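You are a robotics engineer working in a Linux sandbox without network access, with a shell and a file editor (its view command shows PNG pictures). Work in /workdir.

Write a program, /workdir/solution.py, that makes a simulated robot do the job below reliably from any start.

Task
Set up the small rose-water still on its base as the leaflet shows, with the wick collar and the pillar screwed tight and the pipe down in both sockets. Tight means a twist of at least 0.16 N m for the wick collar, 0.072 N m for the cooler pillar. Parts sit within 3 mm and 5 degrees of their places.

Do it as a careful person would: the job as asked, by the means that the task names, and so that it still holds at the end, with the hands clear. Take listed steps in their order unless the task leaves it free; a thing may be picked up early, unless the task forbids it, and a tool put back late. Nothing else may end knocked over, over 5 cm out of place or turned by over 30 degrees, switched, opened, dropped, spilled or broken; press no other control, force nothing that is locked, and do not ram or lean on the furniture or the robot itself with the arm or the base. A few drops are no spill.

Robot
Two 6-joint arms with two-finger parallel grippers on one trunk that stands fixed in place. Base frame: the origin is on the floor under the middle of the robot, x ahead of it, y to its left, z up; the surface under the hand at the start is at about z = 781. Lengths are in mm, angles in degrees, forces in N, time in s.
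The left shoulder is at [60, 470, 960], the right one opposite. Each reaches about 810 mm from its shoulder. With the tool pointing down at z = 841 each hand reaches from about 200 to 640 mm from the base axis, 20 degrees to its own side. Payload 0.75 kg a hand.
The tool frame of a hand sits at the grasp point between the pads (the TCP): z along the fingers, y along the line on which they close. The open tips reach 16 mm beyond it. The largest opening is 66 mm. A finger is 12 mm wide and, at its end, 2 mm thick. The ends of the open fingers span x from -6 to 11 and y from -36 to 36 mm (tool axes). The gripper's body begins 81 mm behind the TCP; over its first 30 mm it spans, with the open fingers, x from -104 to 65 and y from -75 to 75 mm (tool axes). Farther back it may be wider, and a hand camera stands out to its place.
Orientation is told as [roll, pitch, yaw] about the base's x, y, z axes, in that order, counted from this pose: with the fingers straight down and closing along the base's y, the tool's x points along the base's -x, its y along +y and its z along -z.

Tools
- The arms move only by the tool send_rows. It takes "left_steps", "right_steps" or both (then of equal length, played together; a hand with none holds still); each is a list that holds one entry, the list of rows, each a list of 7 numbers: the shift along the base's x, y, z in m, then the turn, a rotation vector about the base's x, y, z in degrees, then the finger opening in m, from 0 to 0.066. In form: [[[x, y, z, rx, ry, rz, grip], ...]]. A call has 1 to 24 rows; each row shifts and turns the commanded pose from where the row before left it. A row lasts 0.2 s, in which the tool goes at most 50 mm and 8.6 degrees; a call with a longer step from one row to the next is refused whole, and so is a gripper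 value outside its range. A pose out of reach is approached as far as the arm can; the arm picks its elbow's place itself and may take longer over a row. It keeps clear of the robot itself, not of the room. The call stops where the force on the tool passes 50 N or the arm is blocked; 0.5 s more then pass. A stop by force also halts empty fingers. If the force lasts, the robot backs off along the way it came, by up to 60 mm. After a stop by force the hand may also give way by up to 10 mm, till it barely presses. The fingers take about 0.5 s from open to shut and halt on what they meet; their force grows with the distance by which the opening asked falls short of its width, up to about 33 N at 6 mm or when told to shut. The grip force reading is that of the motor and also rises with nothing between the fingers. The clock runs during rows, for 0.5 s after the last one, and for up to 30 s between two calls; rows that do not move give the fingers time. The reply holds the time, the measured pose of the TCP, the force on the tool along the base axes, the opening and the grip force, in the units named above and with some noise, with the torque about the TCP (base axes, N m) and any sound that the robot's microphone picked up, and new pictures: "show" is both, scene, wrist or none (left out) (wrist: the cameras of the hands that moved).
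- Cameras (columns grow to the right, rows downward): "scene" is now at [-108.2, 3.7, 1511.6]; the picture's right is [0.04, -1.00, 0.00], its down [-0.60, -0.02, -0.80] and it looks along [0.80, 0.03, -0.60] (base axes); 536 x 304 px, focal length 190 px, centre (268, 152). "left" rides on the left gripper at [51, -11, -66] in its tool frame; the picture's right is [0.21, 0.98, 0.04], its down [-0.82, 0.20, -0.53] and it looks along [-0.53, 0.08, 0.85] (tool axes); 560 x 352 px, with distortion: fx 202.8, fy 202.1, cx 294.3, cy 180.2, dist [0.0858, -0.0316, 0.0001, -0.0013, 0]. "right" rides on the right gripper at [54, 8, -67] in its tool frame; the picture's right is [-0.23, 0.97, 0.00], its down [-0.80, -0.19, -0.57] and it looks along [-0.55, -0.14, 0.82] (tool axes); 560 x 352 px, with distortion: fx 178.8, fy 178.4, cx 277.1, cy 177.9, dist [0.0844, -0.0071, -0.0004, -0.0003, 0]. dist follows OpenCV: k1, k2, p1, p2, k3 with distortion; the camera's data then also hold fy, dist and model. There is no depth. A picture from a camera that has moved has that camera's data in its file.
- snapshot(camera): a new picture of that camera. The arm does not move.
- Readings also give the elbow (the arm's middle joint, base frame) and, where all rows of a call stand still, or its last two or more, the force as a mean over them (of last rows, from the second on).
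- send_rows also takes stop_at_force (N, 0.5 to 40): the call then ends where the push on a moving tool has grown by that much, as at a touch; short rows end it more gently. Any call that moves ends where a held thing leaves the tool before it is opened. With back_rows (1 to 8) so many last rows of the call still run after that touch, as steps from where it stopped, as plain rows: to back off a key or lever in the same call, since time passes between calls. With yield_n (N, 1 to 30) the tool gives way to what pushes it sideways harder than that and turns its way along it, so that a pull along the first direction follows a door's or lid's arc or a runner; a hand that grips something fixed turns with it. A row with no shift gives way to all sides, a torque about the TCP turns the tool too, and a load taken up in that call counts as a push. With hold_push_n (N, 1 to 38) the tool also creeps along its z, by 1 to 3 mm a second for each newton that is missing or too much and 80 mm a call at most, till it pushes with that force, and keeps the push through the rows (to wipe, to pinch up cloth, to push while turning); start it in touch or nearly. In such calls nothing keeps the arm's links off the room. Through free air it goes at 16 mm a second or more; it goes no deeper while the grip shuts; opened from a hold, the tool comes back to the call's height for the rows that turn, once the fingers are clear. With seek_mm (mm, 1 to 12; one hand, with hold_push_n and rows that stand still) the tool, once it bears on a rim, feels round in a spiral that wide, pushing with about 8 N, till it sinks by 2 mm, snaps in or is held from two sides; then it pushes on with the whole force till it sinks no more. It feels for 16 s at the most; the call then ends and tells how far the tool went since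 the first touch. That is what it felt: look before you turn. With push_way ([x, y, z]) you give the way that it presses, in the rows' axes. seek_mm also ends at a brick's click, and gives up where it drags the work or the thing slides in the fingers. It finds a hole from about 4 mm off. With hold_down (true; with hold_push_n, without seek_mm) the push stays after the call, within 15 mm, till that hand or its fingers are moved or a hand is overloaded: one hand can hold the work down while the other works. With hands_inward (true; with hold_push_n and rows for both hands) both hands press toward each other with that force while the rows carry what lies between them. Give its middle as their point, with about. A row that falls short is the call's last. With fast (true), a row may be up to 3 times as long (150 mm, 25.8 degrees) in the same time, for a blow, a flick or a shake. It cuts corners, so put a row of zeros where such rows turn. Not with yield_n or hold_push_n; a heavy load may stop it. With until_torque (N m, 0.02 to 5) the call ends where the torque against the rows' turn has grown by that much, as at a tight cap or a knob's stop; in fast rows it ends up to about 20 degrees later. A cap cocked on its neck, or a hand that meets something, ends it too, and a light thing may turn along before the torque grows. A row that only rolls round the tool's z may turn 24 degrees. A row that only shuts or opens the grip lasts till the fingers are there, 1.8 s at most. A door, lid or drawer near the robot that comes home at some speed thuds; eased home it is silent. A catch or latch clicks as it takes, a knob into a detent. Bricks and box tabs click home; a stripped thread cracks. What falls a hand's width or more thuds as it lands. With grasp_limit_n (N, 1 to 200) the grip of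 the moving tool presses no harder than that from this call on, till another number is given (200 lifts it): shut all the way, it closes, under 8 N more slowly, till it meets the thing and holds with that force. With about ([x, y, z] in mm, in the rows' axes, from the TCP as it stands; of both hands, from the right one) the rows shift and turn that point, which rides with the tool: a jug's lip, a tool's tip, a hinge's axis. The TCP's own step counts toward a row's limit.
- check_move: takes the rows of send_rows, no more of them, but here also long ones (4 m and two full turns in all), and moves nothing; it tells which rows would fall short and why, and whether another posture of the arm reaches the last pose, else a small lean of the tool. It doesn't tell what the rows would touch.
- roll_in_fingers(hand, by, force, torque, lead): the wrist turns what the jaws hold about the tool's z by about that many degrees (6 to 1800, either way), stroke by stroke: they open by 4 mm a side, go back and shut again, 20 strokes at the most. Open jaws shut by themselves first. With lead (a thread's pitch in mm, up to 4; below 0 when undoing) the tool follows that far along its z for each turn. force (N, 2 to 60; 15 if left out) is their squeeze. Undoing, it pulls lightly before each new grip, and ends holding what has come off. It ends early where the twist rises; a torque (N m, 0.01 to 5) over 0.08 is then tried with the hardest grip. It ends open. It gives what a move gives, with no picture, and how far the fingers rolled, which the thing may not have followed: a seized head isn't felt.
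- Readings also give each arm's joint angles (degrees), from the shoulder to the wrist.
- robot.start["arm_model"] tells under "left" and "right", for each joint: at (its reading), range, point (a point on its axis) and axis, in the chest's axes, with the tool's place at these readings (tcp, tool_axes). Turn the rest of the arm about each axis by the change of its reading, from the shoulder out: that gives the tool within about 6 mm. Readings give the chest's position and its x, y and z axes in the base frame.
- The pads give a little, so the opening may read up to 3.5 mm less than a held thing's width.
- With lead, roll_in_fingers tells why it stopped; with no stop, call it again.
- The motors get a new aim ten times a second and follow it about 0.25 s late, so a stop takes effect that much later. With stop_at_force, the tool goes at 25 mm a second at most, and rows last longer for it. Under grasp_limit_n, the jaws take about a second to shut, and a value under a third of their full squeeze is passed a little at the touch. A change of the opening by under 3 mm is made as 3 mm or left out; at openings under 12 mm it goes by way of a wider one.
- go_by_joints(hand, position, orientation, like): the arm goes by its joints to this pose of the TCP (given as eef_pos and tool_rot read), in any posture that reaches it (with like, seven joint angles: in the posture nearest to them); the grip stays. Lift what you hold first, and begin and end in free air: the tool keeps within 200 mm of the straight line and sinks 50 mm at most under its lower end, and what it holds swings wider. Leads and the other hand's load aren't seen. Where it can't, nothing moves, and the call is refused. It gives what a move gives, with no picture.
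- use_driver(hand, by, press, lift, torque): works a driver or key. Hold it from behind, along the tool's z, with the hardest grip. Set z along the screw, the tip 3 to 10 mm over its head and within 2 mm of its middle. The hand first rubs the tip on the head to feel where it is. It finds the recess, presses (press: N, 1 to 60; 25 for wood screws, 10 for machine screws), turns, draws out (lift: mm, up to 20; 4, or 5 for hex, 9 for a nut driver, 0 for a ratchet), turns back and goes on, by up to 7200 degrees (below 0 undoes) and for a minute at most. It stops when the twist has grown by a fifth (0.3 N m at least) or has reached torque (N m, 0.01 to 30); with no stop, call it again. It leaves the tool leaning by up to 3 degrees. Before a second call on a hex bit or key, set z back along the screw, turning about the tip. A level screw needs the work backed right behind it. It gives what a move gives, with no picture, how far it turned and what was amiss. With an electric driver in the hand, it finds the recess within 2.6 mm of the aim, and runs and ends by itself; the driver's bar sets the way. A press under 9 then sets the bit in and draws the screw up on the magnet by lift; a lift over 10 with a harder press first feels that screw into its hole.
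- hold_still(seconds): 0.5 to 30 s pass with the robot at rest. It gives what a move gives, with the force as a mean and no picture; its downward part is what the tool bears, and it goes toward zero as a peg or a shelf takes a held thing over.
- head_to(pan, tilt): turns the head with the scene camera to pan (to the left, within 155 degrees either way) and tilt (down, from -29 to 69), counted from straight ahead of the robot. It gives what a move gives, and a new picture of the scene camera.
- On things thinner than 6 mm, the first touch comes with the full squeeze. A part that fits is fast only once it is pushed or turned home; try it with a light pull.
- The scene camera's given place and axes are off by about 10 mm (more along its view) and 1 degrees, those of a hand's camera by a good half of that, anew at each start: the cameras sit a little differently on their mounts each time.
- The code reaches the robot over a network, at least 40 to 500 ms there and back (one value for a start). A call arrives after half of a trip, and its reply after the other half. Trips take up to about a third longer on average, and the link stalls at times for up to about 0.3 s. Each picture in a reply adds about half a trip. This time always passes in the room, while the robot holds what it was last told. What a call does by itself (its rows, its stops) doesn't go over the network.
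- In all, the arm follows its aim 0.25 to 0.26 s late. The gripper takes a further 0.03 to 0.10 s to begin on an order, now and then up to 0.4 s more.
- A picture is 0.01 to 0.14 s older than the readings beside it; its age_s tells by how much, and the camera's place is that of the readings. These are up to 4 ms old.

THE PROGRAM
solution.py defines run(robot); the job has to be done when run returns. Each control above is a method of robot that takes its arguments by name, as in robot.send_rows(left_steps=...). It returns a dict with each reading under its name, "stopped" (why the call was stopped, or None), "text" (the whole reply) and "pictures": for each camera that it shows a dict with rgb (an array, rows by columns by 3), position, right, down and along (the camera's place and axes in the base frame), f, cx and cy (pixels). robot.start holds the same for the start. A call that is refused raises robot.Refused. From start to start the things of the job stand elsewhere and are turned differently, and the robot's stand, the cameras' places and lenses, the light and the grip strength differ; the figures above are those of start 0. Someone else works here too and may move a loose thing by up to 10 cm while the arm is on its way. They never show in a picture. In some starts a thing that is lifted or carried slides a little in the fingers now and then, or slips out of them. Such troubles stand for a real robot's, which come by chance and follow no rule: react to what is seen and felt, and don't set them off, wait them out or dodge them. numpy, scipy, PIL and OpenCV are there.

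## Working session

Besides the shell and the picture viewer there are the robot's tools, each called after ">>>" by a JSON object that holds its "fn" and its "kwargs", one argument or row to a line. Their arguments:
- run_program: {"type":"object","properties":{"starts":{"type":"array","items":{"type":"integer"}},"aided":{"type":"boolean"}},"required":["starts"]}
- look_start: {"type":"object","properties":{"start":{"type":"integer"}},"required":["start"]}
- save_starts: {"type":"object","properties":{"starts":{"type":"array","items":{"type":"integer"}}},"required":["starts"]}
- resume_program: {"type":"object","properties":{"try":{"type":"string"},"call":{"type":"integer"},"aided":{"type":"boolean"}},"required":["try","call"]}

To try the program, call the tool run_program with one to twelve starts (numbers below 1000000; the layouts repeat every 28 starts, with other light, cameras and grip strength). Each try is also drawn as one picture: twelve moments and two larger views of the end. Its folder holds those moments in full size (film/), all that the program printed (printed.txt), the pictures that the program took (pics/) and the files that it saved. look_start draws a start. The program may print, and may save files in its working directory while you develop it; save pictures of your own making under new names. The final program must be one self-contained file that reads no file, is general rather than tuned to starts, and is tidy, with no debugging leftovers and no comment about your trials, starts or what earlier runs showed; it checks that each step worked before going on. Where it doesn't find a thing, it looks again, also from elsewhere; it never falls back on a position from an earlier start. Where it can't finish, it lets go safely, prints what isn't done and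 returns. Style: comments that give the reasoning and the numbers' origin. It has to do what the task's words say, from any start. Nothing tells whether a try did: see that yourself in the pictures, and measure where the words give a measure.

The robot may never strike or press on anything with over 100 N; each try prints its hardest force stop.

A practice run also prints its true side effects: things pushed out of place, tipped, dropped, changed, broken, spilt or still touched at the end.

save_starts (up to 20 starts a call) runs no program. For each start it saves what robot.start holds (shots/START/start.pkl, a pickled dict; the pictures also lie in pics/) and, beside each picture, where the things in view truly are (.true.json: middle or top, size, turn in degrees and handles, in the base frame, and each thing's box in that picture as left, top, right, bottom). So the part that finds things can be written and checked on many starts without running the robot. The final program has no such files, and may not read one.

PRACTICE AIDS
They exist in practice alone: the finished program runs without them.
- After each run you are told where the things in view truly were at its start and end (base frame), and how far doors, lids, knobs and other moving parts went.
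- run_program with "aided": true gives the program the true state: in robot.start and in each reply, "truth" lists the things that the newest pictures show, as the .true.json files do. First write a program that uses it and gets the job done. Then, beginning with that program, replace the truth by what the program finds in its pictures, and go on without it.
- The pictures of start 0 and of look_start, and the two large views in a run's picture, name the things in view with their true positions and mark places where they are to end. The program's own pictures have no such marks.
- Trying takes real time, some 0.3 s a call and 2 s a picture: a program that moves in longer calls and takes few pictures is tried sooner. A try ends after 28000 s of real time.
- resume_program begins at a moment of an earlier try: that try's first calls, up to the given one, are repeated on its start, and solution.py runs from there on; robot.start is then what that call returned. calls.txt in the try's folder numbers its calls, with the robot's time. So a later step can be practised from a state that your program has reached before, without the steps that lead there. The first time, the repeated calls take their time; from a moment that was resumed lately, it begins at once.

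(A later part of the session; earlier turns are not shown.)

```bash
cd /workdir; cat src/h_plan.py
```

```text
# ======================================================================================
# Planning holds
# ======================================================================================

BEARINGS = np.arange(0.0, 360.0, 10.0)
SLACK = 14.0        # how much wider than a part the fingers open round it
HANDOVER = 14.0     # what passing a part to the other hand costs, in the units of strain()
RELAY = 28.0        # and what it costs to stand it on the table for the other hand
MASSES = {"pot": 0.6, "ring": 0.55, "drum": 0.45, "head": 0.4}      # in kg, by how the shoulder sags; the rest is light
BETWEEN = np.array([420.0, 0.0])      # a spot that both hands reach with ease


class Grip:
    """A round section of a part that the pads can take: its width, the height down to which the fingertips
    may go, and how far they pass its axis. The frame's z is the section's axis."""

    def __init__(self, width, low, beyond, frame=np.eye(4), aside=0.0, tilts=(0, 70), cost=0.0):
        self.width, self.low, self.beyond, self.frame, self.aside, self.cost = width, low, beyond, frame, aside, cost
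        self.tilts = np.outer([1, -1], np.arange(tilts[0], tilts[1] + 1, 5.0)).ravel()

    def tools(self, scale):
        """The tool's poses in the part's frame, for each tilt all the bearings."""
        bearing, tilt = (x.ravel() for x in np.meshgrid(BEARINGS, self.tilts))
        lean = np.radians(np.abs(tilt))
        height = scale * self.low + np.maximum(self.beyond * np.cos(lean) + 3.5 * np.sin(lean), 5)    # tips are 7 wide
        return (pose(scale * self.frame[:3, 3], self.frame[:3, :3] @ about(2, bearing))
                @ pose(np.multiply.outer(height, UP) + [0, scale * self.aside, 0], about(1, -tilt) @ TOOL_DOWN)
                @ pose(self.beyond * UP - np.where(tilt[:, None] == 0, PAD * UP, PAD)))


UPSIDE_DOWN = pose(rot=about(0, 180))
GRIPS = {
    "base": [Grip(3.5, BASE_TOP + 2.5, 5, pose([*BURNER_WELL, 0]), side * 52.5, (0, 55)) for side in (-1, 1)],   # its brass rim
    "burner": [Grip(50, 10.5, 9, tilts=(0, 90)), Grip(50, -15, 9, UPSIDE_DOWN, tilts=(55, 90)),
               Grip(28.6, 28, 8, cost=3)],       # its neck, or later the collar on it
    "collar": [Grip(28.6, 2.5, 8), Grip(28.6, -11, 8, UPSIDE_DOWN)],
    "ring": [Grip(4, low, 10, frame, side * 46.8, (0, 60), cost)
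             for side in (-1, 1) for low, frame, cost in ((51, np.eye(4), 0), (57, np.eye(4), 3), (-15, UPSIDE_DOWN, 0))],
    "pot": [Grip(56, 69.5, 10, tilts=(0, 80))],
    "basket": [Grip(11.2, 47, 8), Grip(41.4, -20, 8, UPSIDE_DOWN, tilts=(50, 90), cost=3)],
    "head": [Grip(21.4, 65.5, 10), Grip(45.4, -8.5, 6, UPSIDE_DOWN, cost=5)],
    "pillar": [Grip(16.6, 100, 12, tilts=(0, 90)), Grip(16.6, 60, 12, tilts=(50, 90)),
               Grip(16.6, 70, 4, tilts=(50, 120), cost=8)],
    "bottle": [Grip(40, 24, 11, tilts=(0, 90)), Grip(21, 61, 9, cost=4), Grip(40, -20, 11, UPSIDE_DOWN)],
    "funnel": [Grip(41.4, 28, 9, tilts=(0, 90)), Grip(11.8, -14, 8, UPSIDE_DOWN, tilts=(0, 80)),
               Grip(41.4, -39, 6, UPSIDE_DOWN, tilts=(20, 115), cost=5)]
              + [Grip(1.5, 30, 8, aside=side * 20.2, cost=12) for side in (-1, 1)],       # its wall
    "drum": [Grip(21.4, 73, 9), Grip(56, 40, 12, tilts=(0, 90), cost=2)],
    "pipe": [Grip(17.4, along - 5, beyond, pose([0, 0, PIPE_HEIGHT], about(1, 90)), tilts=(40, 140), cost=cost)
             for along, beyond, cost in ((3, 10, 0), (-17, 10, 5), (17, 10, 4), (-10, 5, 12), (10, 5, 12))],
}


def strain(q):
    """How awkward a posture is: a stretched elbow, a straight or twisted wrist and joints near their ends count."""
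    over = np.maximum(np.stack([52 - q[..., 2], 35 - q[..., 4], q[..., 4] - 105, q[..., 1] - 55,
                                (np.abs(q[..., 3]) - 25) / 4, (np.abs(q[..., 5]) - 60) / 8], -1), 0)
    return np.where(within_limits(q), (over ** 2).sum(-1) / 60, np.inf)


def burden(q, load):
    """What the moment on the shoulder costs. With the masses of the arm itself, it lifts 1.34 kg m but not 1.41."""
    elbow, wrist, tool = forward("right", q * [0, 1, 1, 1, 1, 1])
    levers = (np.stack([elbow, wrist, tool[..., :3, 3]], -2) - shoulder("right"))[..., 0] / 1000
    return (np.maximum(levers @ [0.87, 0.83, 0.44 + MASSES.get(load and load.name, 0.1)] - 1.25, 0) / 0.03) ** 2


def stand_off(tool, distance=55.0, rise=0.5):
    """The tool drawn back and up, along the faces of its pads."""
    return tool @ pose(distance * unit(rise * tool[..., 2, :3] * [1, 0, 1] - UP))


def swung(hold, angles, pitch=0.0):
    """The tool's poses in a part's frame as it screws about the part's axis."""
    return pose(np.multiply.outer(angles, UP) * pitch / 360, about(2, angles)) @ hold


def tool_costs(room, tools, widths, lift=0.0, rise=0.5):
    """The cost of each pose of a tool that has to open there, draw back, and go straight up by `lift`."""
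    q = room.arm.joints_for(np.stack([tools, moved(tools, lift * UP), stand_off(tools, 25, rise), stand_off(tools, rise=rise)]))
    costs = strain(q[:2]).mean(0) + burden(q[0], room.load)
    # The camera sees what is under a thing only from the lower side of a leaning hand.
    costs += np.where(within_limits(q).all(0), 8 * np.maximum(tools[:, 2, 0], 0), np.inf)
    for width in np.unique(widths):
        some = np.nonzero(np.isfinite(costs) & (widths == width))[0]
        if len(some):
            balls = tool_balls(min(width + SLACK, FULL_OPENING))
            body, tips = (room.clearance(q[:, some], part, 15).min(0)
                          for part in (balls[balls[:, 2] < -10], balls[balls[:, 2] >= -10]))
            # Where the hand comes within its own error of something, it may brush that: a last resort.
            brush = np.maximum(np.maximum(3 - body, 1.5 - 3 * tips), 0)
            costs[some] += (15 - body) ** 2 / 12 + np.maximum(5 - tips, 0) + np.where(brush < 4, 20 * brush, np.inf)
    return costs


class Holds:
    """All ways to hold one thing, as flat arrays: the tool's pose in its frame, the width, a cost.
    If a hand has the thing already, that hold comes first."""

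    def __init__(self, thing, holder=None):
        self.thing = thing
        kinds = [(grip.tools(thing.scale), grip.width * thing.scale, grip.cost) for grip in GRIPS[thing.name]]
        if holder:
            kinds.insert(0, (swung(holder.hold, BEARINGS), holder.gap, 0.0))
        skin, costs = cKDTree(thing.scale * thing.shape.skin), []
        for tools, width, cost in kinds:
            # The thing may touch the hand nowhere but at the pads, and the open fingers keep off what juts out of it.
            near, wide = ((skin.query(transform(tools, balls[:, :3]), distance_upper_bound=50)[0] - balls[:, 3]).min(1)
                          for balls in (tool_balls(width + 6), tool_balls(width + SLACK)))
            jutting = wide.reshape(-1, len(BEARINGS)).max(1).repeat(len(BEARINGS)) - wide > 2.5
            costs.append(np.where(near < 0, np.inf, cost + 10 * jutting + 2 * (1 - tools[:, 2, 2] ** 2)))
        if holder:
            costs[0][:] = 0
        self.tools, self.cost = np.vstack([kind[0] for kind in kinds]), np.concatenate(costs)
        self.widths = np.concatenate([np.full(len(tools), width) for tools, width, _ in kinds])

    def costs_at(self, room, frame, lift, any_bearing=False):
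        costs = tool_costs(room, frame @ self.tools, self.widths, lift)
        return np.repeat(costs.reshape(-1, len(BEARINGS)).min(1), len(BEARINGS)) if any_bearing else costs

    def hand_balls(self, index):
        """The hand at these holds, with its fingers both shut and open."""
        widths, kind = np.unique(self.widths[index], return_inverse=True)
        balls = np.array([np.vstack([tool_balls(width), tool_balls(width + SLACK)[len(HAND_BALLS):]]) for width in widths])
        return transform(self.tools[index], balls[kind, :, :3]), balls[0, :, 3]

    def chain(self, take, put):
        """The cheapest sequence of (arm, hold) from taking the thing to putting it, with up to two handovers.
        `take` and `put` give each arm's cost for each hold."""
        best, lowest = [], np.inf
        for count in (1, 2, 3):
            for arm in take:
                arms = [arm, arm.other, arm][:count]
                costs = np.tile(self.cost, (count, 1))
                costs[0] += take[arm]
                costs[-1] += put[arms[-1]] + (count - 1) * HANDOVER
                if costs.min(1).sum() >= lowest or any(arm.load not in (None, self.thing) for arm in arms):
                    continue
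                odds = np.exp((costs.min(1, keepdims=True) - costs) / 8)
                tries = np.array([RANDOM.choice(len(row), 150000, p=row / row.sum()) for row in odds])
                apart = angle_between(self.tools[tries[1:], :3, 2], self.tools[tries[:-1], :3, 2])
                totals = np.take_along_axis(costs, tries, 1).sum(0) + np.maximum(120 - apart, 0).sum(0) / 4
                for some in np.split(np.argsort(totals + RANDOM.uniform(0, 4, len(totals)))[:20000], 100):
                    if totals[some].mean() + 5 > lowest:
                        break
                    for first, second in zip(tries[:, some], tries[1:, some]):
                        gap = ball_gap(self.hand_balls(first), self.hand_balls(second))
                        totals[some] += np.where(gap > 4, np.maximum(12 - gap, 0), np.inf)
                    if totals[some].min() < lowest:
                        best, lowest = list(zip(arms, tries[:, some[totals[some].argmin()]])), totals[some].min()
        return best, lowest


def meeting_place(scene, thing, hands, lean):
    """A frame in the air for a thing, leaning by `lean` at the most, that suits all (arm, hold, width) of `hands`.
    It is low and well over the table, in case of a slip."""
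    count = 20000
    spots = RANDOM.uniform([scene.front, -160, scene.table + 60], [scene.front + 220, 160, scene.table + 350], (count, 3))
    tilts = np.degrees(np.arccos(RANDOM.uniform(np.cos(np.radians(lean)), 1, count)))
    rots = about(2, RANDOM.uniform(0, 360, count)) @ about(1, tilts) @ about(2, RANDOM.uniform(0, 360, count))
    frames = pose(spots, rots) @ pose(-thing.scale * thing.shape.middle)
    costs = (spots[:, 2] - scene.table) / 50 + tilts / 60 + np.maximum(scene.front + 70 - spots[:, 0], 0) / 20
    some = np.argsort(costs + sum(strain(arm.joints_for(frames @ tool)) for arm, tool, _ in hands))[:800]
    frames, costs = frames[some], costs[some]
    for arm, tool, width in hands:
        room = Room(scene, arm, thing, PARKED)
        costs += tool_costs(room, frames @ tool, width, rise=0)
        alive = np.isfinite(costs)
        if not alive.any():
            raise Failure(f"the hands can meet nowhere with the {thing.name}")
        balls = np.vstack([tool_balls(width), load_balls(thing, thing.frame @ tool)])
        costs[alive] += 40 - room.clearance(arm.joints_for(frames[alive] @ tool), balls, 40)
    dbg("  meet", costs.min().round(1), spots[some][costs.argmin()].round(), tilts[some][costs.argmin()].round())
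    return frames[costs.argmin()], costs.min()


def allowed_lean(thing):
    """Vessels with something in them stay about upright."""
    return 35 if thing.name in ("burner", "pot", "basket") and thing.frame[2, 2] > 0.75 else 180


def plan_passage(scene, arms, thing, put):
    """The list of (arm, hold, width) by which a thing gets into a hold for which put(holds, room) gives a low cost."""
    holder = next((arm for arm in arms if arm.load is thing), None)
    holds = Holds(thing, holder)
    rooms = {arm: Room(scene, arm, thing, PARKED) for arm in arms}
    if holder:
        take = {arm: np.full(len(holds.cost), np.inf) for arm in arms}
        take[holder][0] = 0
    else:
        take = {arm: holds.costs_at(rooms[arm], thing.frame, 40) for arm in arms}
    put = {arm: put(holds, rooms[arm]) for arm in arms}
    best, lowest = None, np.inf
    for attempt in range(10):
        links, cost = holds.chain(take, put)
        hands = [(arm, holds.tools[index], holds.widths[index]) for arm, index in links]
        with suppress(Failure):
            cost += sum(meeting_place(scene, thing, pair, allowed_lean(thing))[1] for pair in zip(hands, hands[1:]))
            if cost < lowest:
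                best, lowest = hands, cost
        if len(links) < 2 or lowest < 45 + 20 * attempt:
            break
        # The next attempt is steered toward other tilts.
        for _, index in links:
            holds.cost += 3 * (norm(holds.tools[:, 2, :3] - holds.tools[index, 2, :3]) < 0.25)
    if best is None:
        raise Failure(f"no hand can bring the {thing.name} to its place")
    dbg(thing.name, round(lowest, 1), [(a.hand, round(w), round(angle_between(t[:3, 2], -UP))) for a, t, w in best])
    return best


def best_stroke(costs):
    """For each row of holds the run of bearings that gives the longest clockwise stroke for its strain.
    Returns, by the hold that a stroke starts at, its price and its length."""
    rows, spans = costs.reshape(-1, len(BEARINGS)), np.arange(2, 25)
    worst = np.maximum.accumulate([np.roll(rows, k, 1).ravel() for k in range(spans[-1] + 1)])
    prices = worst[spans] + 150 / spans[:, None]
    return prices.min(0), BEARINGS[spans[prices.argmin(0)]]


def plan_strokes(scene, arms, thing, rise):
    """The arm, the hold at which its strokes begin, the width there, and the length of a stroke."""
    holds, plans = Holds(thing), []
    for arm in arms:
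        room = Room(scene, arm, thing, None if arm.other.load else PARKED)
        costs = np.maximum(*(tool_costs(room, thing.frame @ pose(-sunk * UP) @ holds.tools, holds.widths, rise=rise)
                             for sunk in (0, max(scene.misfit(thing.name)[1], 0))))
        # In the air the part can be turned to the hand, which then only has to roll.
        prices, spans = best_stroke(costs + holds.cost * (1 if rise else 20))
        index = prices.argmin()
        plans.append((prices[index], arm, holds.tools[index], holds.widths[index], spans[index]))
    price, *plan = min(plans, key=lambda plan: plan[0])
    dbg("  strokes", round(price, 1), plan[0].hand, angle_between(plan[1][:3, 2], -UP).round(), plan[1][2, 3].round(), plan[3])
    if not np.isfinite(price):
        raise Failure(f"no hand has room to turn the {thing.name}")
    return plan


def hold_like(arm, width, tilt, leeway=40):
    """Costs for plan_passage() that ask for this arm (or any), a section of about this width, and about this tilt."""
    return lambda holds, room: np.where((arm in (None, room.arm)) & (np.abs(holds.widths - width) < 12),
                                        (angle_between(holds.tools[:, :3, 2], -UP) - tilt) ** 2 / leeway, np.inf)


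def direct_cost(scene, arm, thing, put):
    """What it costs one arm to take a thing with a hold that also serves put()."""
    holds, room = Holds(thing), Room(scene, arm, thing, PARKED)
    return (holds.cost + holds.costs_at(room, thing.frame, 40) + put(holds, room)).min()


def hold_for(frame, lift):
    """Costs for plan_passage() that ask for a hold with which the thing can be let down into this frame."""
    return lambda holds, room: holds.costs_at(room, frame, lift, holds.thing.shape.round)


def resting_places(scene, thing):
    """Frames in which a thing can rest clear of the others, and their costs. Upright and between the arms is best."""
    count = 25000
    stances = np.array([np.eye(3)] * 4 * (thing.name not in HOLE_DEPTHS) + lying_turns(thing.shape))
    kind = RANDOM.integers(len(stances), size=count)
    edges = thing.scale * (thing.shape.edge - thing.shape.middle) @ np.swapaxes(stances, 1, 2)
    radii, heights = norm(edges[..., :2]).max(1)[kind], -edges[..., 2].min(1)[kind]
    spots = RANDOM.normal(BETWEEN, np.outer(RANDOM.uniform(1, 2.2, count), [60, 120]))
    low, high = (scene.ground(spots, side * (radii + 5)) for side in (-1, 1))
    skins = np.vstack([other.at(other.shape.skin) for other in scene.others(thing) if not other.root.carrier])
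    taken = np.vstack([scene.clutter, skins[skins[:, 2] > scene.ground(skins[:, :2], 1)[:, 2] + 3]])
    free = (low[:, 2] == high[:, 2]) & (cKDTree(taken[:, :2]).query(spots)[0] > radii + 12) & (spots[:, 0] > scene.front + 20)
    costs = 40 * (stances[kind, 2, 2] < 0.99) + norm(spots - BETWEEN) / 5
    frames = pose(high + np.outer(heights, UP), about(2, RANDOM.uniform(0, 360, count)) @ stances[kind])
    return frames[free][:4000] @ pose(-thing.scale * thing.shape.middle), costs[free][:4000]


def vantage(scene, arm, tool, mouth):
    """A pose near that of `tool` from which the camera sees the mouth of a seat past the fingers and their load."""
    shifts = RANDOM.uniform([-100, -100, 0], [100, 100, 70], (200, 3)) * np.linspace(0, 1, 200)[:, None] ** 0.5
    tools, load = moved(tool, shifts), arm.load
    rim = transform(mouth, about(2, BEARINGS[::3]) @ [25, 0, 0])
    # Fingers and load keep their places in the picture, so the last picture tells what they would hide.
    points = transform(arm.view.tool @ inverse(tools), rim).reshape(-1, 3)
    triangles = transform(arm.view.tool @ load.local, load.scale * load.shape.triangles)
    seen = (arm.view.sees(points) & ~hidden(arm.view.eye, points, triangles)).reshape(len(tools), -1).mean(1)
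    q = arm.joints_for(tools)
    costs = strain(q) + burden(q, load) + norm(shifts) / 10 - 40 * seen
    alive = np.isfinite(costs)
    if alive.any():
        costs[alive] -= 4 * Room(scene, arm).clearance(q[alive], hand_and_load(arm))
    dbg("   vantage", shifts[costs.argmin()].round(), seen[0].round(1), seen[costs.argmin()].round(1))
    return tools[costs.argmin()]


def lookout(scene, arm, points, axis, eyes):
    """A posture from which the camera has a near and clear view of some points, from another side than these eyes."""
    count, middle = 25000, points.mean(0)
    # Heights show best from the side; the rim of a seat hides least from above.
    bearings, slopes, rolls, distances, squints = RANDOM.uniform([0, 25, 0, 110, -15], [360, 95, 360, 330, 30], (count, 5)).T
    cameras = (pose(middle, about(2, bearings) @ about(1, 180 + slopes) @ about(2, rolls))
               @ pose(-np.outer(distances, UP), about(0, -squints)))
    q, ways = arm.joints_for(cameras @ inverse(arm.view.frame) @ arm.view.tool), cameras[:, :3, 3] - middle
    seen = arm.view.sees(transform(arm.view.frame @ inverse(cameras), points))
    apart = np.min([angle_between(ways, eye - middle) for eye in eyes], 0)
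    costs = (distances / 10 + np.maximum(70 - apart, 0) / 2.5 + np.abs(angle_between(ways, axis) - 62) / 4
             - 40 * seen.mean(1) + strain(q) / 4)
    room, order = Room(scene, arm), np.argsort(costs)[:np.isfinite(costs).sum()]
    batches = (batch[room.clearance(q[batch], tool_balls(arm.opening), 40) > 35] for batch in np.array_split(order, 12))
    some = list(islice(chain.from_iterable(batches), 250))
    if not some:
        raise Failure(f"the {arm.hand} hand has no place to look from")
    triangles = np.vstack([other.at(other.shape.triangles) for other in scene.others(None) if other.carrier]
                          + [np.zeros((0, 3, 3))])
    other_arm = arm_balls(arm.other, arm.other.q, tool_balls(arm.other.gap))

    def screened(eye):
        lines = np.linspace(eye, points, 40, axis=1), np.zeros(40)
        return np.mean(hidden(eye, points, triangles) | (ball_gap(lines, other_arm) < 4))

    return q[min(some, key=lambda k: costs[k] + 40 * screened(cameras[k, :3, 3]))]


def far_reach(base, frames):
    """By how much the stud and the burner's well lie too far from the shoulders on their sides, with the base in these
    frames. At 700 mm a hand can turn the pillar by 80 degrees a stroke, at 760 mm hardly at all."""
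    stud, well = (transform(frames, base.scale * np.array([[*spot, 0]]))[..., 0, :2] for spot in (STUD, BURNER_WELL))
    near_stud, near_well = (shoulder(hand)[:2] for hand in HANDS[::1 if base.frame[1, 0] > 0 else -1])
    return np.maximum(norm(stud - near_stud) - 700, norm(well - near_well) - 670)


def nearer_place(scene):
    """A frame for the base that is easier to reach. It stays well within the 50 mm and 30 degrees that are allowed."""
    base, count = scene.things["base"], 1500
    shifts = about(2, RANDOM.uniform(0, 360, count))[..., 0] * np.linspace(0, 1, count)[:, None] ** 0.5 * 32
    yaws = RANDOM.uniform(-14, 14, count) * (np.arange(count) > 0)
    frames = moved(base.frame, shifts) @ pose(rot=about(2, yaws))
    rim = np.clip(about(2, np.arange(0, 360, 3)) @ [200, 0, 0], [*-BASE_HALF, 10], [*BASE_HALF, 10])
    rims = transform(frames, base.scale * rim)
    skins = cKDTree(np.vstack([scene.clutter] + [other.at(other.shape.skin[::5]) for other in scene.others(base)]))
    gaps = np.min([skins.query(rims, distance_upper_bound=40)[0] - 25] + [board.distance(rims) for board in scene.boards], 0)
    costs = np.maximum(far_reach(base, frames), 0) + norm(shifts) / 8 + np.abs(yaws) / 3
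    return frames[np.where(gaps.min(1) >= min(gaps[0].min(), 6), costs, np.inf).argmin()]
```

```bash
cd /workdir; cat src/i_handling.py
```

```text
# ======================================================================================
# Handling the parts
# ======================================================================================

class Handler:
    def __init__(self, rig, scene):
        self.rig, self.scene, self.arms = rig, scene, list(rig.arms.values())
        self.doubted = set()       # things that have been missed once

    def travel(self, arm, goal):
        """Go by a free way to a pose of the tool, or to a posture."""
        q = arm.joints_for(goal).clip(*JOINT_RANGE) if goal.ndim == 2 else goal
        if np.abs(q - arm.wanted).max() > 0.1:
            stations, room = Room(self.scene, arm).route(q)
            path = arm.sweep(stations, (0.7 if arm.load else 0.9) * max(room, 0.3))
            arm.trim *= 0.3
            arm.follow(path, PAD / 2 if goal.ndim == 2 else None, rest=1)
            if arm.adrift:
                arm.anchor(arm.aim)

    def park(self, arm):
        """Take an arm out of the other's way. A load is swung aside about the shoulder, so that it keeps its tilt."""
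        if not arm.load:
            self.travel(arm, PARKED)
        elif arm.q[0] > 15:
            q = arm.joints_for(moved(arm.tool, np.linspace(0, 240, 13)[:, None] * (UP + 0.5 * inward(arm, arm.tool))))
            q[:, 0] = 10
            self.travel(arm, q[np.argmax(within_limits(q) * Room(self.scene, arm).clearance(q, hand_and_load(arm), 35))])

    def check(self, thing, view):
        """See a thing where this hand's camera has it, and make sure that it is still there."""
        before = thing.frame
        held = any(thing.goes_with(arm) for arm in self.arms)
        lean = 2.5 if held or before[2, 2] < 0.99 else 0.2
        yaw = 0 if thing.shape.round else 1.5
        spread = np.array([2, 2, 1.5, lean, lean, yaw])
        share, length = match(thing, [view], spread, spread * [5, 5, 3, 4, 4, 3], self.scene.others(thing),
                              axes=before[:3, :3])
        dbg("   check", thing.name, round(share, 2), round(length), difference(thing.frame, before).round(1))
        if share < (0.6 if held else 0.9) * SURE:
            thing.frame = before
            if length > 60:
                raise Failure(f"the {thing.name} is not where it was")

    def check_others(self, thing, views):
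        """A neighbour that has been moved may now be in the way. One that is just hard to see raises only one alarm."""
        for other in set(self.scene.others(thing)) - self.doubted:
            if norm(other.middle - thing.middle) < 250 and not self.scene.covered(other) and self.scene.gone(other, views):
                self.doubted.add(other)
                raise Failure(f"the {other.name} seems to have moved")

    def check_load(self, arm, view):
        """See how the load sits in the fingers. It can slide along the pads, and pivot between them."""
        thing, before = arm.load, arm.load.local
        for reach in ([5, 1, 6, 3, 12, 3], [10, 2, 15, 8, 50, 8]):
            share, length = match(thing, [view], [1.0, 0.4, 1.0, 1, 2.5, 1], reach, self.scene.others(thing), arm.pinch,
                                  arm.tool[:3, :3])
            dbg("   inhand", thing.name, round(share, 2), round(length), difference(thing.local, before).round(1))
            if share > SURE:
                break
            thing.local = before

    def reach(self, arm, thing, hold, width, rise):
        """Put the open fingers round a thing."""
        arm.opening = min(width + SLACK + 6, FULL_OPENING)
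        self.travel(arm, stand_off(thing.frame @ hold, rise=rise))
        view = self.rig.snapshot(arm.hand)
        # What rides on the other hand's load is seen with that as one piece.
        piece = thing.root if thing.goes_with(arm.other) else thing
        if piece is not thing.root:
            self.check(thing.root, view)
        self.check(piece, view)
        if rise:
            self.check_others(thing, [view])
        arm.opening = min(width + SLACK, FULL_OPENING)
        arm.glide(stand_off(thing.frame @ hold, 28, rise))
        self.check(piece, self.rig.snapshot(arm.hand))
        for distance in (16, 8, 3, 0, 0, 0):
            arm.glide(stand_off(thing.frame @ hold, distance, rise), 4)
            miss = norm(difference(arm.tool, thing.frame @ hold)[:3])
            if arm.reading("contact_force")[2] > 12 and arm.tool[2, 3] > (thing.frame @ hold)[2, 3] + 1:
                # A fingertip has come down on something. That will do if the thing is between the pads.
                dbg("FAIL touch", miss)
                arm.glide(moved(arm.tool, UP), focus=None)
                if miss > 8:
                    raise Failure(f"something is in the way at the {thing.name}")
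                break
            if miss < 1.5:
                break
        dbg("   approach", difference(arm.tool, thing.frame @ hold).round(1), arm.reading("contact_force"))

    def shut(self, arm, thing, width, squeeze=200):
        arm.grip(0, grasp_limit_n=float(min(squeeze, 200)))
        dbg("   grip", arm.gap, round(width, 1), arm.reading("grip_force"))
        if not 0.6 * width - 1 < arm.gap < width + 4:
            raise Failure(f"the fingers have missed the {thing.name}")

    def grasp(self, arm, thing, hold, width, rise=0.5):
        self.reach(arm, thing, hold, width, rise)
        self.shut(arm, thing, width)
        thing.ride_on(arm)
        thing.local[1, 3] -= (thing.local @ hold)[1, 3]       # the pads centre it
        arm.load, arm.load_width = thing, arm.gap

    def lift(self, arm, height):
        """If the shoulder stalls under the load, that is drawn nearer, on the side where there is room."""
        start = arm.tool
        arm.glide(moved(start, height * UP), 5, focus=None)
        for _ in range(2):
            if arm.tool[2, 3] < start[2, 3] + height / 3 and burden(arm.q, arm.load):
                tools = moved(start, 15 * UP + 50 * about(2, [0, -25, 25, -45, 45]) @ inward(arm, start))
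                room = Room(self.scene, arm).clearance(arm.joints_for(tools), hand_and_load(arm), 8)
                dbg("FAIL stall")
                start = moved(tools[room.argmax()], -15 * UP)
                arm.glide(moved(start, height * UP), 4, focus=None)
                self.rig.play({arm: [arm.aim]}, rest=10)       # near its limit it rises by only a degree a second

    def release(self, arm, rise=0.5):
        if arm.load:
            arm.glide(arm.tool, focus=None)        # a strained arm would spring as it lets go
            if arm.load.carrier is arm:
                arm.load.ride_on(None)
        arm.load = None
        arm.grip(max(arm.opening, arm.gap + SLACK * (arm.opening == 0)))
        arm.glide(stand_off(arm.tool, rise=rise), 6, focus=None)

    def fetch(self, thing, put):
        """Get the thing into a hand, in a hold for which put(holds, room) gives a low cost."""
        hands = plan_passage(self.scene, self.arms, thing, put)
        arm, hold, width = hands[0]
        self.park(arm.other)
        if not arm.load:
            self.grasp(arm, thing, hold, width)
            self.lift(arm, 40 + SEATS[thing.name].depth / 2 * (self.scene.misfit(thing.name)[0] < 10))
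            self.check_load(arm, self.rig.snapshot(arm.hand))
        for arm, hold, width in hands[1:]:
            giver = arm.other
            frame, _ = meeting_place(self.scene, thing, [(giver, giver.hold, giver.gap), (arm, hold, width)],
                                     allowed_lean(thing))
            self.carry(giver, frame)
            self.grasp(arm, thing, hold, width, rise=0)
            self.release(giver, rise=0)
            self.park(giver)
            self.check_load(arm, self.rig.snapshot(arm.hand))
        return arm

    def carry(self, arm, frame):
        self.travel(arm, frame @ arm.hold)
        self.check_load(arm, self.rig.snapshot(arm.hand))

    def sight_seat(self, arm):
        """One picture shows both the load and its seat, so the arm's own errors drop out."""
        view = self.rig.snapshot(arm.hand)
        self.check_load(arm, view)
        self.check(self.scene.things[SEATS[arm.load.name].parent].root, view)
        for bearer in self.scene.bearers(arm.load):
            if bearer is not bearer.root:
                before = bearer.frame  # dbg
                fit(bearer, [view], [1, 1, 0.3, 0, 0, 0, 0], self.scene.others(bearer))
                dbg("   bearer", bearer.name, difference(bearer.frame, before).round(1))

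    def add_view(self, arm, views, stack):
        """Pictures are lined up by the stack of parts that they all show, so the arm's own errors drop out."""
        latest, before = self.rig.snapshot(arm.hand), stack.frame
        self.check(stack, latest)
        for view in views:
            view.frame = stack.frame @ inverse(before) @ view.frame
        views.append(copy(latest))

    def side_views(self, arm, points):
        """A hand sees little of its own load and of what lies under it. The other hand looks from two sides."""
        views = []
        for _ in range(2):
            self.travel(arm.other, lookout(self.scene, arm.other, points, UP, [view.eye for view in views or [arm.view]]))
            self.add_view(arm.other, views, self.scene.things["base"])
        self.park(arm.other)
        return views

    def sight_pipe(self, arm):
        """See which of the pipe's legs is the long one, and whether it has rolled about its sleeve.
        Returns by how many degrees it lies otherwise than was thought."""
        scene, pipe, before = self.scene, arm.load, arm.load.frame
        sleeve = pose(pipe.scale * PIPE_HEIGHT * UP)
        rolled = before @ sleeve @ pose(rot=about(0, np.arange(0, 360, 2))) @ inverse(sleeve)
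        tips = transform(rolled[[0, 0, 10, -10, 25, -25, 45, -45]], pipe.scale * SEATS["pipe"].tips * [1, 1, 0])
        views, trials = self.side_views(arm, tips.reshape(-1, 3)), []
        for frames in (rolled[:1], rolled, rolled @ pose(rot=about(2, 180))):
            pipe.frame = likeliest(pipe, frames, views, 64, 1)[0]
            share, length = match(pipe, views, [3, 3, 3, 4, 2, 2], [8, 5, 8, 15, 8, 4], scene.others(pipe),
                                  PIPE_HEIGHT * UP, before[:3, :3])
            trials.append((merit(share, length) + 25 * (not trials), share, pipe.frame))
        dbg("   trials", [round(t[0]) for t in trials])
        _, share, pipe.frame = max(trials, key=lambda trial: trial[0])
        scene.turn_pipe("pipe tip", views)
        dbg("   sight", round(share, 2), difference(inverse(before) @ pipe.frame @ sleeve, sleeve).round(1))
        if share < SURE:
            pipe.frame = before
            raise Failure("it is not clear how the pipe lies in the fingers")
        pipe.frame = moved(pipe.frame, (before - pipe.frame)[:3] @ sleeve[:, 3])      # the hand knows where the sleeve is
        return norm(difference(pipe.frame, before)[3:])

    def spot(self, arm):
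        """Measure the gap between a load and its seat with the other hand's camera."""
        scene, thing, base = self.scene, arm.load, self.scene.things["base"]
        hold, tips = arm.hold, SEATS[thing.name].tips
        gaps = thing.at((tips[:, None] + about(2, BEARINGS[::4]) @ [9, 0, -8]).reshape(-1, 3))
        views = self.side_views(arm, gaps)
        before, was = thing.frame, scene.misfit(thing.name)  # dbg
        spread = np.array([2.5, 2.5, 2.5, 1, 1, 0 if thing.shape.round else 3])
        share, length = match(thing, views, spread, 2.5 * spread, scene.others(thing))
        dbg("   whole", round(share, 2), round(length))
        if share < SURE and length > 150:
            thing.frame = arm.tool @ inverse(hold)
            raise Failure(f"it is not clear how the {thing.name} lies in the fingers")
        for view in views:
            view.focus = thing.at(tips - 8 * UP)
        for piece in (thing, *scene.bearers(thing)):
            b = piece.frame  # dbg
            fit(piece, views, [1, 1, 1, 0, 0, 0, 0], scene.others(piece), tolerance=2)
            dbg("   near", piece.name, np.round(fit(piece, views, [0] * 7, scene.others(piece)), 2), difference(piece.frame, b).round(1))
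        # The hand knows where it grips its load; the two arms only disagree about where that is in the room.
        shift = (arm.tool - thing.frame @ hold)[:3, 3]
        thing.frame, base.frame = moved(thing.frame, shift), moved(base.frame, shift)
        dbg("   spot", [round(norm(v.eye - gaps.mean(0))) for v in views], angle_between(*(v.eye - gaps.mean(0) for v in views)).round(), "turn", difference(thing.frame, before)[3:].round(1), "shift", shift.round(1), "off", difference(inverse(scene.seat(thing.name)) @ thing.frame @ pose(thing.scale * thing.shape.middle), pose(thing.scale * thing.shape.middle)).round(1))
        truth(self, arm)  # dbg

    def pivoted(self, arm):
        """A load that is caught far from the pads turns between them at 3 N, which is not felt. Returns the angle."""
        thing, before = arm.load, arm.load.local
        fit(thing, [self.rig.snapshot(arm.hand)], [0.2, 0.1, 0.2, 0.3, 4, 0, 0], self.scene.others(thing), arm.pinch,
            arm.tool[:3, :3], tolerance=5)
        angle = norm(difference(thing.local, before)[3:])
        dbg("   pivot", difference(thing.local, before).round(1))
        if angle < 1.2:       # within the fit's own scatter
            thing.local, angle = before, 0.0
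        return angle

    def lower(self, arm, seat, depth, axis, floor=0.5):
        """Line the load up just above the mouth of its seat and let it down, as far as `floor` at the most.
        Returns how high it stays. seat() gives the seat's frame, which may be in the other hand and give way."""
        thing, lead, aside = arm.load, self.scene.scale * SEATS[arm.load.name].lead, np.zeros(3)

        def go_to(height):
            arm.glide(moved(seat(), aside + height * axis) @ arm.hold, 2.5, focus=thing.local[:3] @ [*lead, 1])

        def off():
            """How the load lies beside the seat's axis, and how high along it."""
            shift = (thing.frame - seat())[:3] @ [*lead, 1] - aside
            return shift - shift @ axis * axis, shift @ axis

        for height in (8, 5, 3.5, 2.5, 2, 2, 1.5, 1.5):
            go_to(min(depth + height, off()[1]))
            dbg("   above", height, np.round([norm(off()[0]), off()[1] - depth], 1), angle_between(thing.frame[:3, 2], seat()[:3, 2]).round(1), arm.reading("contact_force"))
            if off()[1] < depth + 3.5 and norm(off()[0]) < 0.7:
                break
        truth(self, arm)  # dbg
        # The trim adds up what each step falls short, so a hindered load is pressed by some 4 N more each time.
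        trim, stalls, turned = arm.trim, 0, 0.0
        for _ in range(60):
            before = off()[1]
            stride = 2.5 if before > depth - 8 else 6 if thing.shape.round else 4
            go_to(before - (1.5 if stalls else np.clip(before / 3, 2, stride)))
            angle = 0.0 if thing.shape.round else self.pivoted(arm)
            beside, height = off()
            turned, entered = turned + angle, height < depth - 4
            stalls, pressed = stalls + 1 if before - height < 0.5 else 0, arm.reading("contact_force")[2] > 9
            # It is levering the hand aside, or itself out of the fingers.
            jammed = (pressed and norm(beside) > 3 or turned > (9 if entered else 3.5)) and height > 4.5
            dbg("   down", np.round([norm(beside), height], 1), arm.reading("contact_force"))
            if angle and entered and not jammed:
                aside, stalls = aside + beside, 0       # by now the load itself tells best where its seat is
            if before < floor + 2 or height < floor or stalls > (1 if pressed else 5) or jammed:
                break
        arm.trim = trim
        return np.inf if jammed else height

    def insert(self, arm, bearing):
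        """Put the load into its seat, turned by `bearing`; a screwed part goes as far as the start of its thread."""
        scene, thing, seat = self.scene, arm.load, SEATS[arm.load.name]
        depth = scene.scale * (seat.depth - seat.thread)

        def above(height, aside=(0, 0)):
            return scene.seat(thing.name) @ pose([*aside, scene.scale * seat.thread + height], about(2, bearing))

        mouth = above(depth) @ pose(scene.scale * seat.lead)
        self.travel(arm, vantage(scene, arm, above(depth + 45) @ arm.hold, mouth))
        self.sight_seat(arm)
        self.travel(arm, above(depth + 35) @ arm.hold)
        for attempt, aside in enumerate(((0, 0), (0, 0), (1.2, 0), (-0.6, 1), (-0.6, -1))):
            for _ in range(3):
                goal = above(depth + 14) @ arm.hold
                arm.glide(goal, 7)
                self.sight_seat(arm)
                if norm(difference(above(depth + 14) @ arm.hold, goal)) < 4:
                    break
            if (attempt or thing.name in SNUG) and not arm.other.load:
                self.spot(arm)
            height = self.lower(arm, partial(above, 0, aside), depth, above(0)[:3, 2], -7 if seat.thread else 0.5)
            # A thread has to be felt. The drum's weight locks its eye on the pin wherever it is let go, so it is
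            # left hanging only to be gripped anew. Any other part that is well in slides the rest of the way.
            if height < (max(4.5, depth - 8) if thing.name != "drum" else 3 if attempt < 2 else depth / 2):
                return
        raise Failure(f"the {thing.name} does not go into its seat")

    def verify(self, arm, thing):
        """See from two sides, or from more if in doubt, that a part stands in its seat. Returns its height over that."""
        scene, seat, views = self.scene, SEATS[thing.name], []
        parent, home = scene.things[seat.parent], pose(np.clip(scene.misfit(thing.name)[1], 0, seat.thread) * UP)
        yaw = 0 if thing.shape.round else 2
        spread = [0.5, 0.5, 2, 1, 1, 0] if seat.thread else [1, 1, 1.5, 1.5, 1.5, yaw]
        thing.ride_on(None)
        while len(views) < 4:
            thing.frame = scene.seat(thing.name) @ home
            if views:
                points = thing.at(RANDOM.choice(thing.shape.skin, 16))
                self.travel(arm, lookout(scene, arm, points, thing.frame[:3, 2], [view.eye for view in views]))
            self.add_view(arm, views, parent.root)
            thing.frame = scene.seat(thing.name) @ home
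            if len(views) > 1:
                share, length = match(thing, views, spread, [4, 4, 10, 8, 8, 3 * yaw], scene.others(thing), seat.lead,
                                      thing.frame[:3, :3])
                if thing.name == "basket":
                    share, _ = fit(Thing("basket knob", thing.frame, thing.scale), views, [1, 1, 1, 0, 0, 0, 0],
                                   scene.others(thing))
                beside, above, angle = scene.misfit(thing.name)
                dbg("   verify", thing.name, round(share, 2), round(length), np.round(scene.misfit(thing.name), 1))
                truth(self, None, thing)  # dbg
                # The task allows 3 mm and 5 degrees. A part that is caught on the rim of its seat is off by more.
                if share > PRESENT[thing.name] and length > 60 and beside < 3.5 and -4 < above < 3 + seat.thread and angle < 5.5:
                    if seat.thread:
                        thing.frame = scene.seat(thing.name) @ pose(np.clip(above, 0, seat.thread) * UP)
                    thing.ride_on(parent)
                    self.check_others(thing, views)
                    return above
        raise Failure(f"the {thing.name} does not sit right")

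    def place(self, thing):
        """Bring a part to its seat from wherever it is. Returns the hand, which still holds it."""
        seat, lift = self.scene.seat(thing.name), self.scene.scale * SEATS[thing.name].depth + 45
        bearings = np.arange(0.0, 360, 5) if thing.shape.round else np.zeros(1)
        if (thing.name not in HOLE_DEPTHS and not thing.carrier and norm(thing.middle[:2] - BETWEEN) > 150
                and min(direct_cost(self.scene, arm, thing, hold_for(seat, lift)) for arm in self.arms) > RELAY):
            self.relay(thing)
        for _ in range(4):       # if the part has turned in the fingers, it may have to change hands again
            arm = self.fetch(thing, hold_for(seat, lift))
            costs = tool_costs(Room(self.scene, arm), seat @ pose(rot=about(2, bearings)) @ arm.hold, arm.gap, lift)
            if not np.isfinite(costs).any():
                continue
            if thing.name == "pipe":
                self.carry(arm, moved(seat, lift * UP))
                if self.sight_pipe(arm) > 12:
                    continue
            self.insert(arm, bearings[costs.argmin()])
            return arm
        raise Failure(f"the {thing.name} cannot be brought over its seat")

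    def twist(self, arm, thing, angle, shift=(0, 0, 0)):
        """Turn the hand clockwise about a part, following its thread down, and shift it on the way.
        Returns the torque against the turn at its end."""
        frame = thing.frame
        start = inverse(frame) @ true_tool(arm.hand, arm.errors, arm.wanted)
        shares = np.linspace(0, 1, int(angle / 8) + 2)[1:]
        arm.trace(moved(frame @ swung(start, -angle * shares, SEATS[thing.name].pitch), np.outer(shares, shift)))
        lever = (arm.tool[:3, 3] - frame[:3, 3]) / 1000
        return (arm.reading("ft_torque") + np.cross(lever, arm.reading("contact_force"))) @ frame[:3, 2]

    def swing_back(self, arm, thing, hold, width, first, last):
        """Open the fingers and bring them round a part from one angle to another."""
        arm.grip(width + SLACK)
        arm.trace(thing.frame @ swung(hold, np.linspace(first, last, int(abs(last - first) / 8) + 2)))
        if thing.root.name == "base":       # it slides easily
            fit(thing.root, [self.rig.snapshot(arm.hand)], [2, 2, 0, 0, 0, 1.5, 0], self.scene.others(thing.root))
        goal = thing.frame @ swung(hold, last)
        for _ in range(4):
            arm.glide(goal)
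            if norm(difference(arm.tool, goal)[:3]) < 1.5:
                break

    def relay(self, thing):
        """Stand a part where both hands reach it, if there is such a spot."""
        if resting_places(self.scene, thing)[1].min(initial=np.inf) < 40:
            self.set_down(thing)

    def set_down(self, thing):
        """Put a part on a free spot, if possible upright and where both hands reach it."""
        frames, costs = resting_places(self.scene, thing)
        if not len(frames):
            raise Failure(f"there is no free spot for the {thing.name}")

        def costs_for(arm):
            return costs + tool_costs(Room(self.scene, arm, None, PARKED), frames @ arm.hold, arm.gap, 45)

        arm = thing.carrier
        if arm not in self.arms or not arm.other.load and costs_for(arm).min() > costs.min() + 50:
            arm = self.fetch(thing, hold_for(frames[costs.argmin()], 45))
        costs = costs_for(arm)
        if not np.isfinite(costs).any():
            raise Failure(f"there is no room to set the {thing.name} down")
        self.park(arm.other)
        self.carry(arm, moved(frames[costs.argmin()], 45 * UP))
        self.lower(arm, lambda: frames[costs.argmin()], 10, UP)
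        self.release(arm)
```

```bash
cd /workdir; cat src/j_job.py
```

```text
# ======================================================================================
# The job
# ======================================================================================

# Postures high over the table from which a hand's camera sees its half of it. They turn every joint, so
# that the calibration can tell the joints' errors apart, and they keep the two arms clear of each other.
SURVEY = np.array([[39, 24, 55, 18, 108, 85], [4, -26, 121, 36, 70, 49], [-12, -21, 129, 52, 67, 20],
                   [68, -24, 126, -38, 69, 116], [63, 10, 96, -50, 73, 91], [64, -8, 97, -17, 83, 36],
                   [58, -2, 101, -27, 63, 30], [35, 40, 30, -3, 111, -19], [-3, 27, 58, -1, 111, -94],
                   [-18, 0, 100, 20, 68, -104], [-10, -25, 110, 10, 85, -20]], float)
TRIES = 6       # for each step
MISHAPS = Failure, ValueError, IndexError       # the last two are how numpy tells of an empty search or a singular fit


class Job(Handler):
    def __init__(self, robot):
        super().__init__(Rig(robot), Scene())
        self.turned, self.tight = {}, set()      # degrees by screwed part, and those that are tight
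        self.base_drawn = self.burner_tried = False

    def explore(self):
        """Look over the table with both hands, calibrate the arms from those pictures, and find the things."""
        views = []
        for attempt in range(3):
            for q in SURVEY + attempt * np.array([-3, -2, -2, 0, 0, 15]):
                self.rig.play({arm: arm.aims(arm.sweep(q)) for arm in self.arms}, rest=1, show="wrist")
                views += self.rig.views()
            self.rig.call("head_to", pan=0, tilt=48)
            errors, landmarks, sightings = calibrate(views + self.rig.views())
            keep(self, views, errors, landmarks, sightings)  # dbg
            for arm in self.arms:
                arm.errors = errors[arm.hand]
                arm.anchor(PARKED)
            try:
                self.scene.explore(views, landmarks)
                return
            except Failure as failure:
                print(f"Looking again: {failure}.")
        raise Failure("the kit is not to be seen")

    def take_stock(self):
        """Look over the table anew with the empty hands, and find whatever is not where it was thought to be."""
        scene, views = self.scene, []
        for arm in (arm for arm in self.arms if not arm.load):
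            arm.opening = FULL_OPENING
            postures = SURVEY + RANDOM.uniform(-1, 1, SURVEY.shape) * [8, 3, 3, 8, 5, 25]
            for q in postures[Room(scene, arm).clearance(postures, tool_balls(FULL_OPENING), 40) > 35]:
                with suppress(Failure):
                    self.travel(arm, q)
                    views.append(self.rig.snapshot(arm.hand))
            self.park(arm)
        scene.review(views, self.arms)

    def recover(self, set_down):
        """After a mishap: draw the hands back, and put their loads down if asked."""
        for arm in self.arms:
            if arm.load and not arm.still_holds and arm.load.carrier is arm:
                arm.load.ride_on(None)
                self.scene.lost.add(arm.load)
            if arm.load and arm.load.carrier is not arm:
                arm.load = None
        for arm in sorted(self.arms, key=lambda arm: bool(arm.load)):
            with suppress(Failure):
                if Room(self.scene, arm).clearance(arm.q, hand_and_load(arm)) < 20:
                    if arm.load:
                        self.lift(arm, -40 if arm is self.burner_holder else 40)
                    else:
                        self.release(arm, 0 if arm.other.load else 0.5)
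            if arm.load:
                self.check_load(arm, self.rig.snapshot(arm.hand))
            self.park(arm)
        if set_down:
            self.free_hands()

    def free_hands(self, keep=None):
        # The burner comes last: it may need the other hand.
        for thing in reversed(self.scene.things.values()):
            if thing.carrier in self.arms and thing is not keep:
                self.set_down(thing)

    def draw_nearer(self, name):
        """Slide the bare base by the stretch of its brass rim that is nearest to its middle."""
        base = self.scene.things[name]
        start, goal, holds, plans = base.frame, nearer_place(self.scene), Holds(base), []
        for arm in self.arms:
            room = Room(self.scene, arm, base, PARKED)
            costs = holds.costs_at(room, start, 0) + holds.costs_at(room, goal, 0) + norm(holds.tools[:, :2, 3]) / 2
            plans.append((costs.min(), arm, costs.argmin()))
        cost, arm, index = min(plans, key=lambda plan: plan[0])
        dbg("  base", difference(goal, start).round(), far_reach(base, start).round(), far_reach(base, goal).round(), round(cost, 1), arm.hand)
        if np.isfinite(cost) and far_reach(base, goal) < far_reach(base, start) - 8:
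            self.reach(arm, base, holds.tools[index], holds.widths[index], 0.5)
            self.base_drawn = True
            arm.grip(0, grasp_limit_n=200.0)
            for _ in range(3):       # the soft arm falls short at first
                arm.glide(goal @ holds.tools[index], 3)
            base.frame = arm.tool @ inverse(holds.tools[index])
            base.frame = pose([*base.frame[:2, 3], start[2, 3]], about(2, heading(base.frame[:3, 0])))
            arm.glide(arm.tool, focus=None)
            self.release(arm)
            self.take_stock()
            dbg("  base", difference(base.frame, start).round(), far_reach(base, base.frame).round())
        self.base_drawn = True

    @property
    def burner_holder(self):
        """The hand that has the burner by the side of its tank, if any."""
        return next((arm for arm in self.arms if arm.load is self.scene.things["burner"] and arm.hold[2, 2] > -0.1), None)

    def hold_up_burner(self, holder):
        """The burner spins freely in its well, and two hands have no room there. So it is held up for the screwing."""
        burner = self.scene.things["burner"]
        axial = pose((33 * burner.scale + 18) * UP, about(2, heading(holder.hold[:3, 2])) @ TOOL_DOWN)
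        hands = [(holder.other, tool, 30) for tool in swung(axial, np.array([90.0, 180, -90]))]
        self.park(holder.other)
        self.carry(holder, meeting_place(self.scene, burner, [(holder, holder.hold, holder.gap), *hands], 30)[0])

    def seat_collar(self):
        scene, collar, burner = self.scene, self.scene.things["collar"], self.scene.things["burner"]
        holder = self.burner_holder
        if not holder:
            self.free_hands()
        costs = {arm: 0 if arm.load is collar else direct_cost(scene, arm, collar, hold_like(arm, 29, 0, 100))
                 for arm in self.arms}
        if holder and costs[holder.other] > RELAY:
            self.seat("burner")
        # The hand that screws is also the one that lifts the burner out and puts it back.
        arm = holder.other if holder else min(self.arms, key=lambda arm: min(costs[arm], RELAY) + direct_cost(
            scene, arm, burner, hold_like(arm, 29, 0, 400)))
        if costs[arm] > RELAY:
            self.relay(collar)
        self.park(self.burner_holder or self.fetch(burner, hold_like(arm.other, 50, 105)))
        self.fetch(collar, hold_like(arm, 29, 0))
        self.hold_up_burner(arm.other)
        tools = self.scene.seat("collar") @ swung(moved(arm.hold, 5 * UP), BEARINGS)
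        prices, spans = best_stroke(tool_costs(Room(self.scene, arm), tools, arm.gap, rise=0))
        if not np.isfinite(prices).any():
            raise Failure("the collar cannot be brought over the burner")
        self.insert(arm, BEARINGS[prices.argmin()])
        # The first stroke is made before letting go, so that the thread holds the collar.
        collar.ride_on(burner)
        self.twist(arm, collar, spans[prices.argmin()], -3 * collar.frame[:3, 2])
        self.turned["collar"] = spans[prices.argmin()]
        self.release(arm, rise=0)
        return arm

    def seat(self, name):
        thing = self.scene.things[name]
        lost = thing in self.scene.lost
        if lost or not thing.carrier and norm(self.scene.misfit(name)) < 15:     # after a mishap it may be home all the same
            place = self.scene.seat(name)[:3, 3]
            self.scene.lost.discard(thing)
            with suppress(Failure):
                self.verify(min(self.arms, key=lambda arm: (bool(arm.load), norm(place - shoulder(arm.hand)))), thing)
            if lost and not self.scene.seated(name):
                self.scene.lost.add(thing)
                raise Failure(f"the {name} is nowhere to be seen")
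        if not self.scene.seated(name):
            self.turned[name] = 0
            self.tight.discard(name)
            if name == "collar":
                arm = self.seat_collar()
            else:
                self.free_hands(keep=thing)
                arm = self.place(thing)
                self.release(arm)
            self.verify(arm, thing)
        self.burner_tried = True
        print("Seated the {}: {:.1f} mm aside, {:.1f} mm up, {:.1f} degrees off.".format(name, *self.scene.misfit(name)))

    def tighten(self, name):
        """Screw a part down stroke by stroke, till the twist that is asked for keeps showing. The pads slip
        soon beyond it, and so they spare the thread."""
        thing, seat = self.scene.things[name], SEATS[name]
        arms, rise = self.arms, 0.5
        if name == "collar":
            holder = self.burner_holder
            if not holder or holder.q[0] < 15:
                holder = holder or self.fetch(thing.carrier, hold_like(None, 50, 105))
                self.hold_up_burner(holder)
            arms, rise = [holder.other], 0
        arm, hold, width, span = plan_strokes(self.scene, arms, thing, rise)
        if rise:
            self.park(arm.other)
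        else:       # The thread would draw low fingertips onto the tank, and their rubbing would pass for tightness.
            hold = moved(hold, 3 * UP)
        self.reach(arm, thing, hold, width, rise)
        # Pads that slip for long walk off a part sideways, so the torque is read every 20 degrees. The reading holds
        # the joints' friction. A stroke with open fingers, and the early strokes, tell how much that is at each stop.
        stops = int(np.ceil(span / 20))
        step = span / stops
        idle = [[self.twist(arm, thing, step)] for _ in range(stops)]
        due = 360 * seat.thread / seat.pitch       # a thread takes from 0.7 to 1.2 times as many degrees
        last = max(1.5 * due, self.turned[name] + due / 2)
        stop, twists, squeeze, first = stops, [0.0] * 8, 22.0, thing.middle
        while name not in self.tight and self.turned[name] < last:
            overdue = self.turned[name] > 1.25 * due
            resists = twists[-1] > 0.06 or overdue
            if stop == stops or resists:
                squeeze += 4 * (resists and twists[-1] < seat.torque + 0.06)
                self.swing_back(arm, thing, hold, width, -stop * step, -(stop % stops) * step)
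                self.shut(arm, thing, width, squeeze)
                stop %= stops
            # Each stroke drags the base a little, so the hand leads it back.
            back = np.clip(first - thing.middle, -5, 5) * [1, 1, 0] * (thing.root.name == "base")
            torque = self.twist(arm, thing, step, back / stops)
            excess = torque - np.median(idle[stop])
            self.turned[name] += step
            thing.frame = thing.frame @ pose(-np.clip(self.scene.misfit(name)[1], 0, step * seat.pitch / 360) * UP)
            dbg("   stroke", round(self.turned[name]), round(torque, 3), round(excess, 3), squeeze, stop, back.round(1))
            truth(self, arm, thing)  # dbg
            if self.turned[name] < 0.65 * due:
                idle[stop].append(torque)
            else:
                twists.append(excess)
            # The reading scatters by 0.03 N m, so a short run of readings has to show twice that on top.
            # The friction with open fingers alone may be off by 0.15 N m; then the count has to agree too.
            felt = max(np.median(twists[-5:]) - 0.06, np.median(twists[-8:]) - (0 if overdue else 0.02))
            if felt > seat.torque and (overdue or len(idle[stop]) > 2):
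                self.tight.add(name)
            stop += 1
        self.release(arm, rise)
        if self.verify(arm, thing) > 2.5 or name not in self.tight:
            self.tight.discard(name)
            raise Failure(f"the {name} has not come down tight")
        print(f"Tightened the {name}: {self.turned[name]:.0f} degrees, {np.median(twists[-3:]):.2f} N m.")

    def open_steps(self):
        """What is still to do, in the leaflet's order."""
        steps, base = [], self.scene.things.get("base")
        if base and far_reach(base, base.frame) > 20 and not (self.base_drawn or self.burner_tried):
            steps.append((self.draw_nearer, "base"))
        for name, seat in SEATS.items():
            if not base or not self.scene.seated(name):
                steps.append((self.seat, name))
            if seat.thread and name not in self.tight:
                steps.append((self.tighten, name))
        if self.burner_tried:       # it is out of its well while the collar is screwed on
            steps.sort(key=lambda step: step[1] != "collar")
        return steps

    def work(self):
        self.explore()
        failures, troubled = Counter(), False
        while steps := self.open_steps():
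            step, name = steps[0]
            try:
                mark(self, "recover" if troubled else step.__name__, name)  # dbg
                if troubled:
                    self.recover(set_down=failures[name] > 2 or all(arm.load for arm in self.arms))
                    self.take_stock()
                else:
                    step(name)
                troubled = False
            except MISHAPS as failure:
                failures[name] += 1
                if not isinstance(failure, Failure): dbg(__import__("traceback").format_exc())  # dbg
                dbg("FAIL", name, failure, self.rig.robot.n)
                if failures[name] >= TRIES:
                    raise
                print(f"Starting over with the {name}: {failure}.")
                troubled = True


def run(robot):
    robot = Rec(robot)  # dbg
    job = Job(robot)
    try:
        job.work()
        for arm in job.arms:
            job.park(arm)
        print("The still is set up.")
    except MISHAPS as failure:
        with suppress(*MISHAPS):
            if job.scene.front is not None:
                job.recover(set_down=True)
        print(f"Stopped: {failure}. Not done: "
              + (", ".join(f"{step.__name__} the {name}" for step, name in job.open_steps()) or "park the arms") + ".")
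    report(job)  # dbg
```

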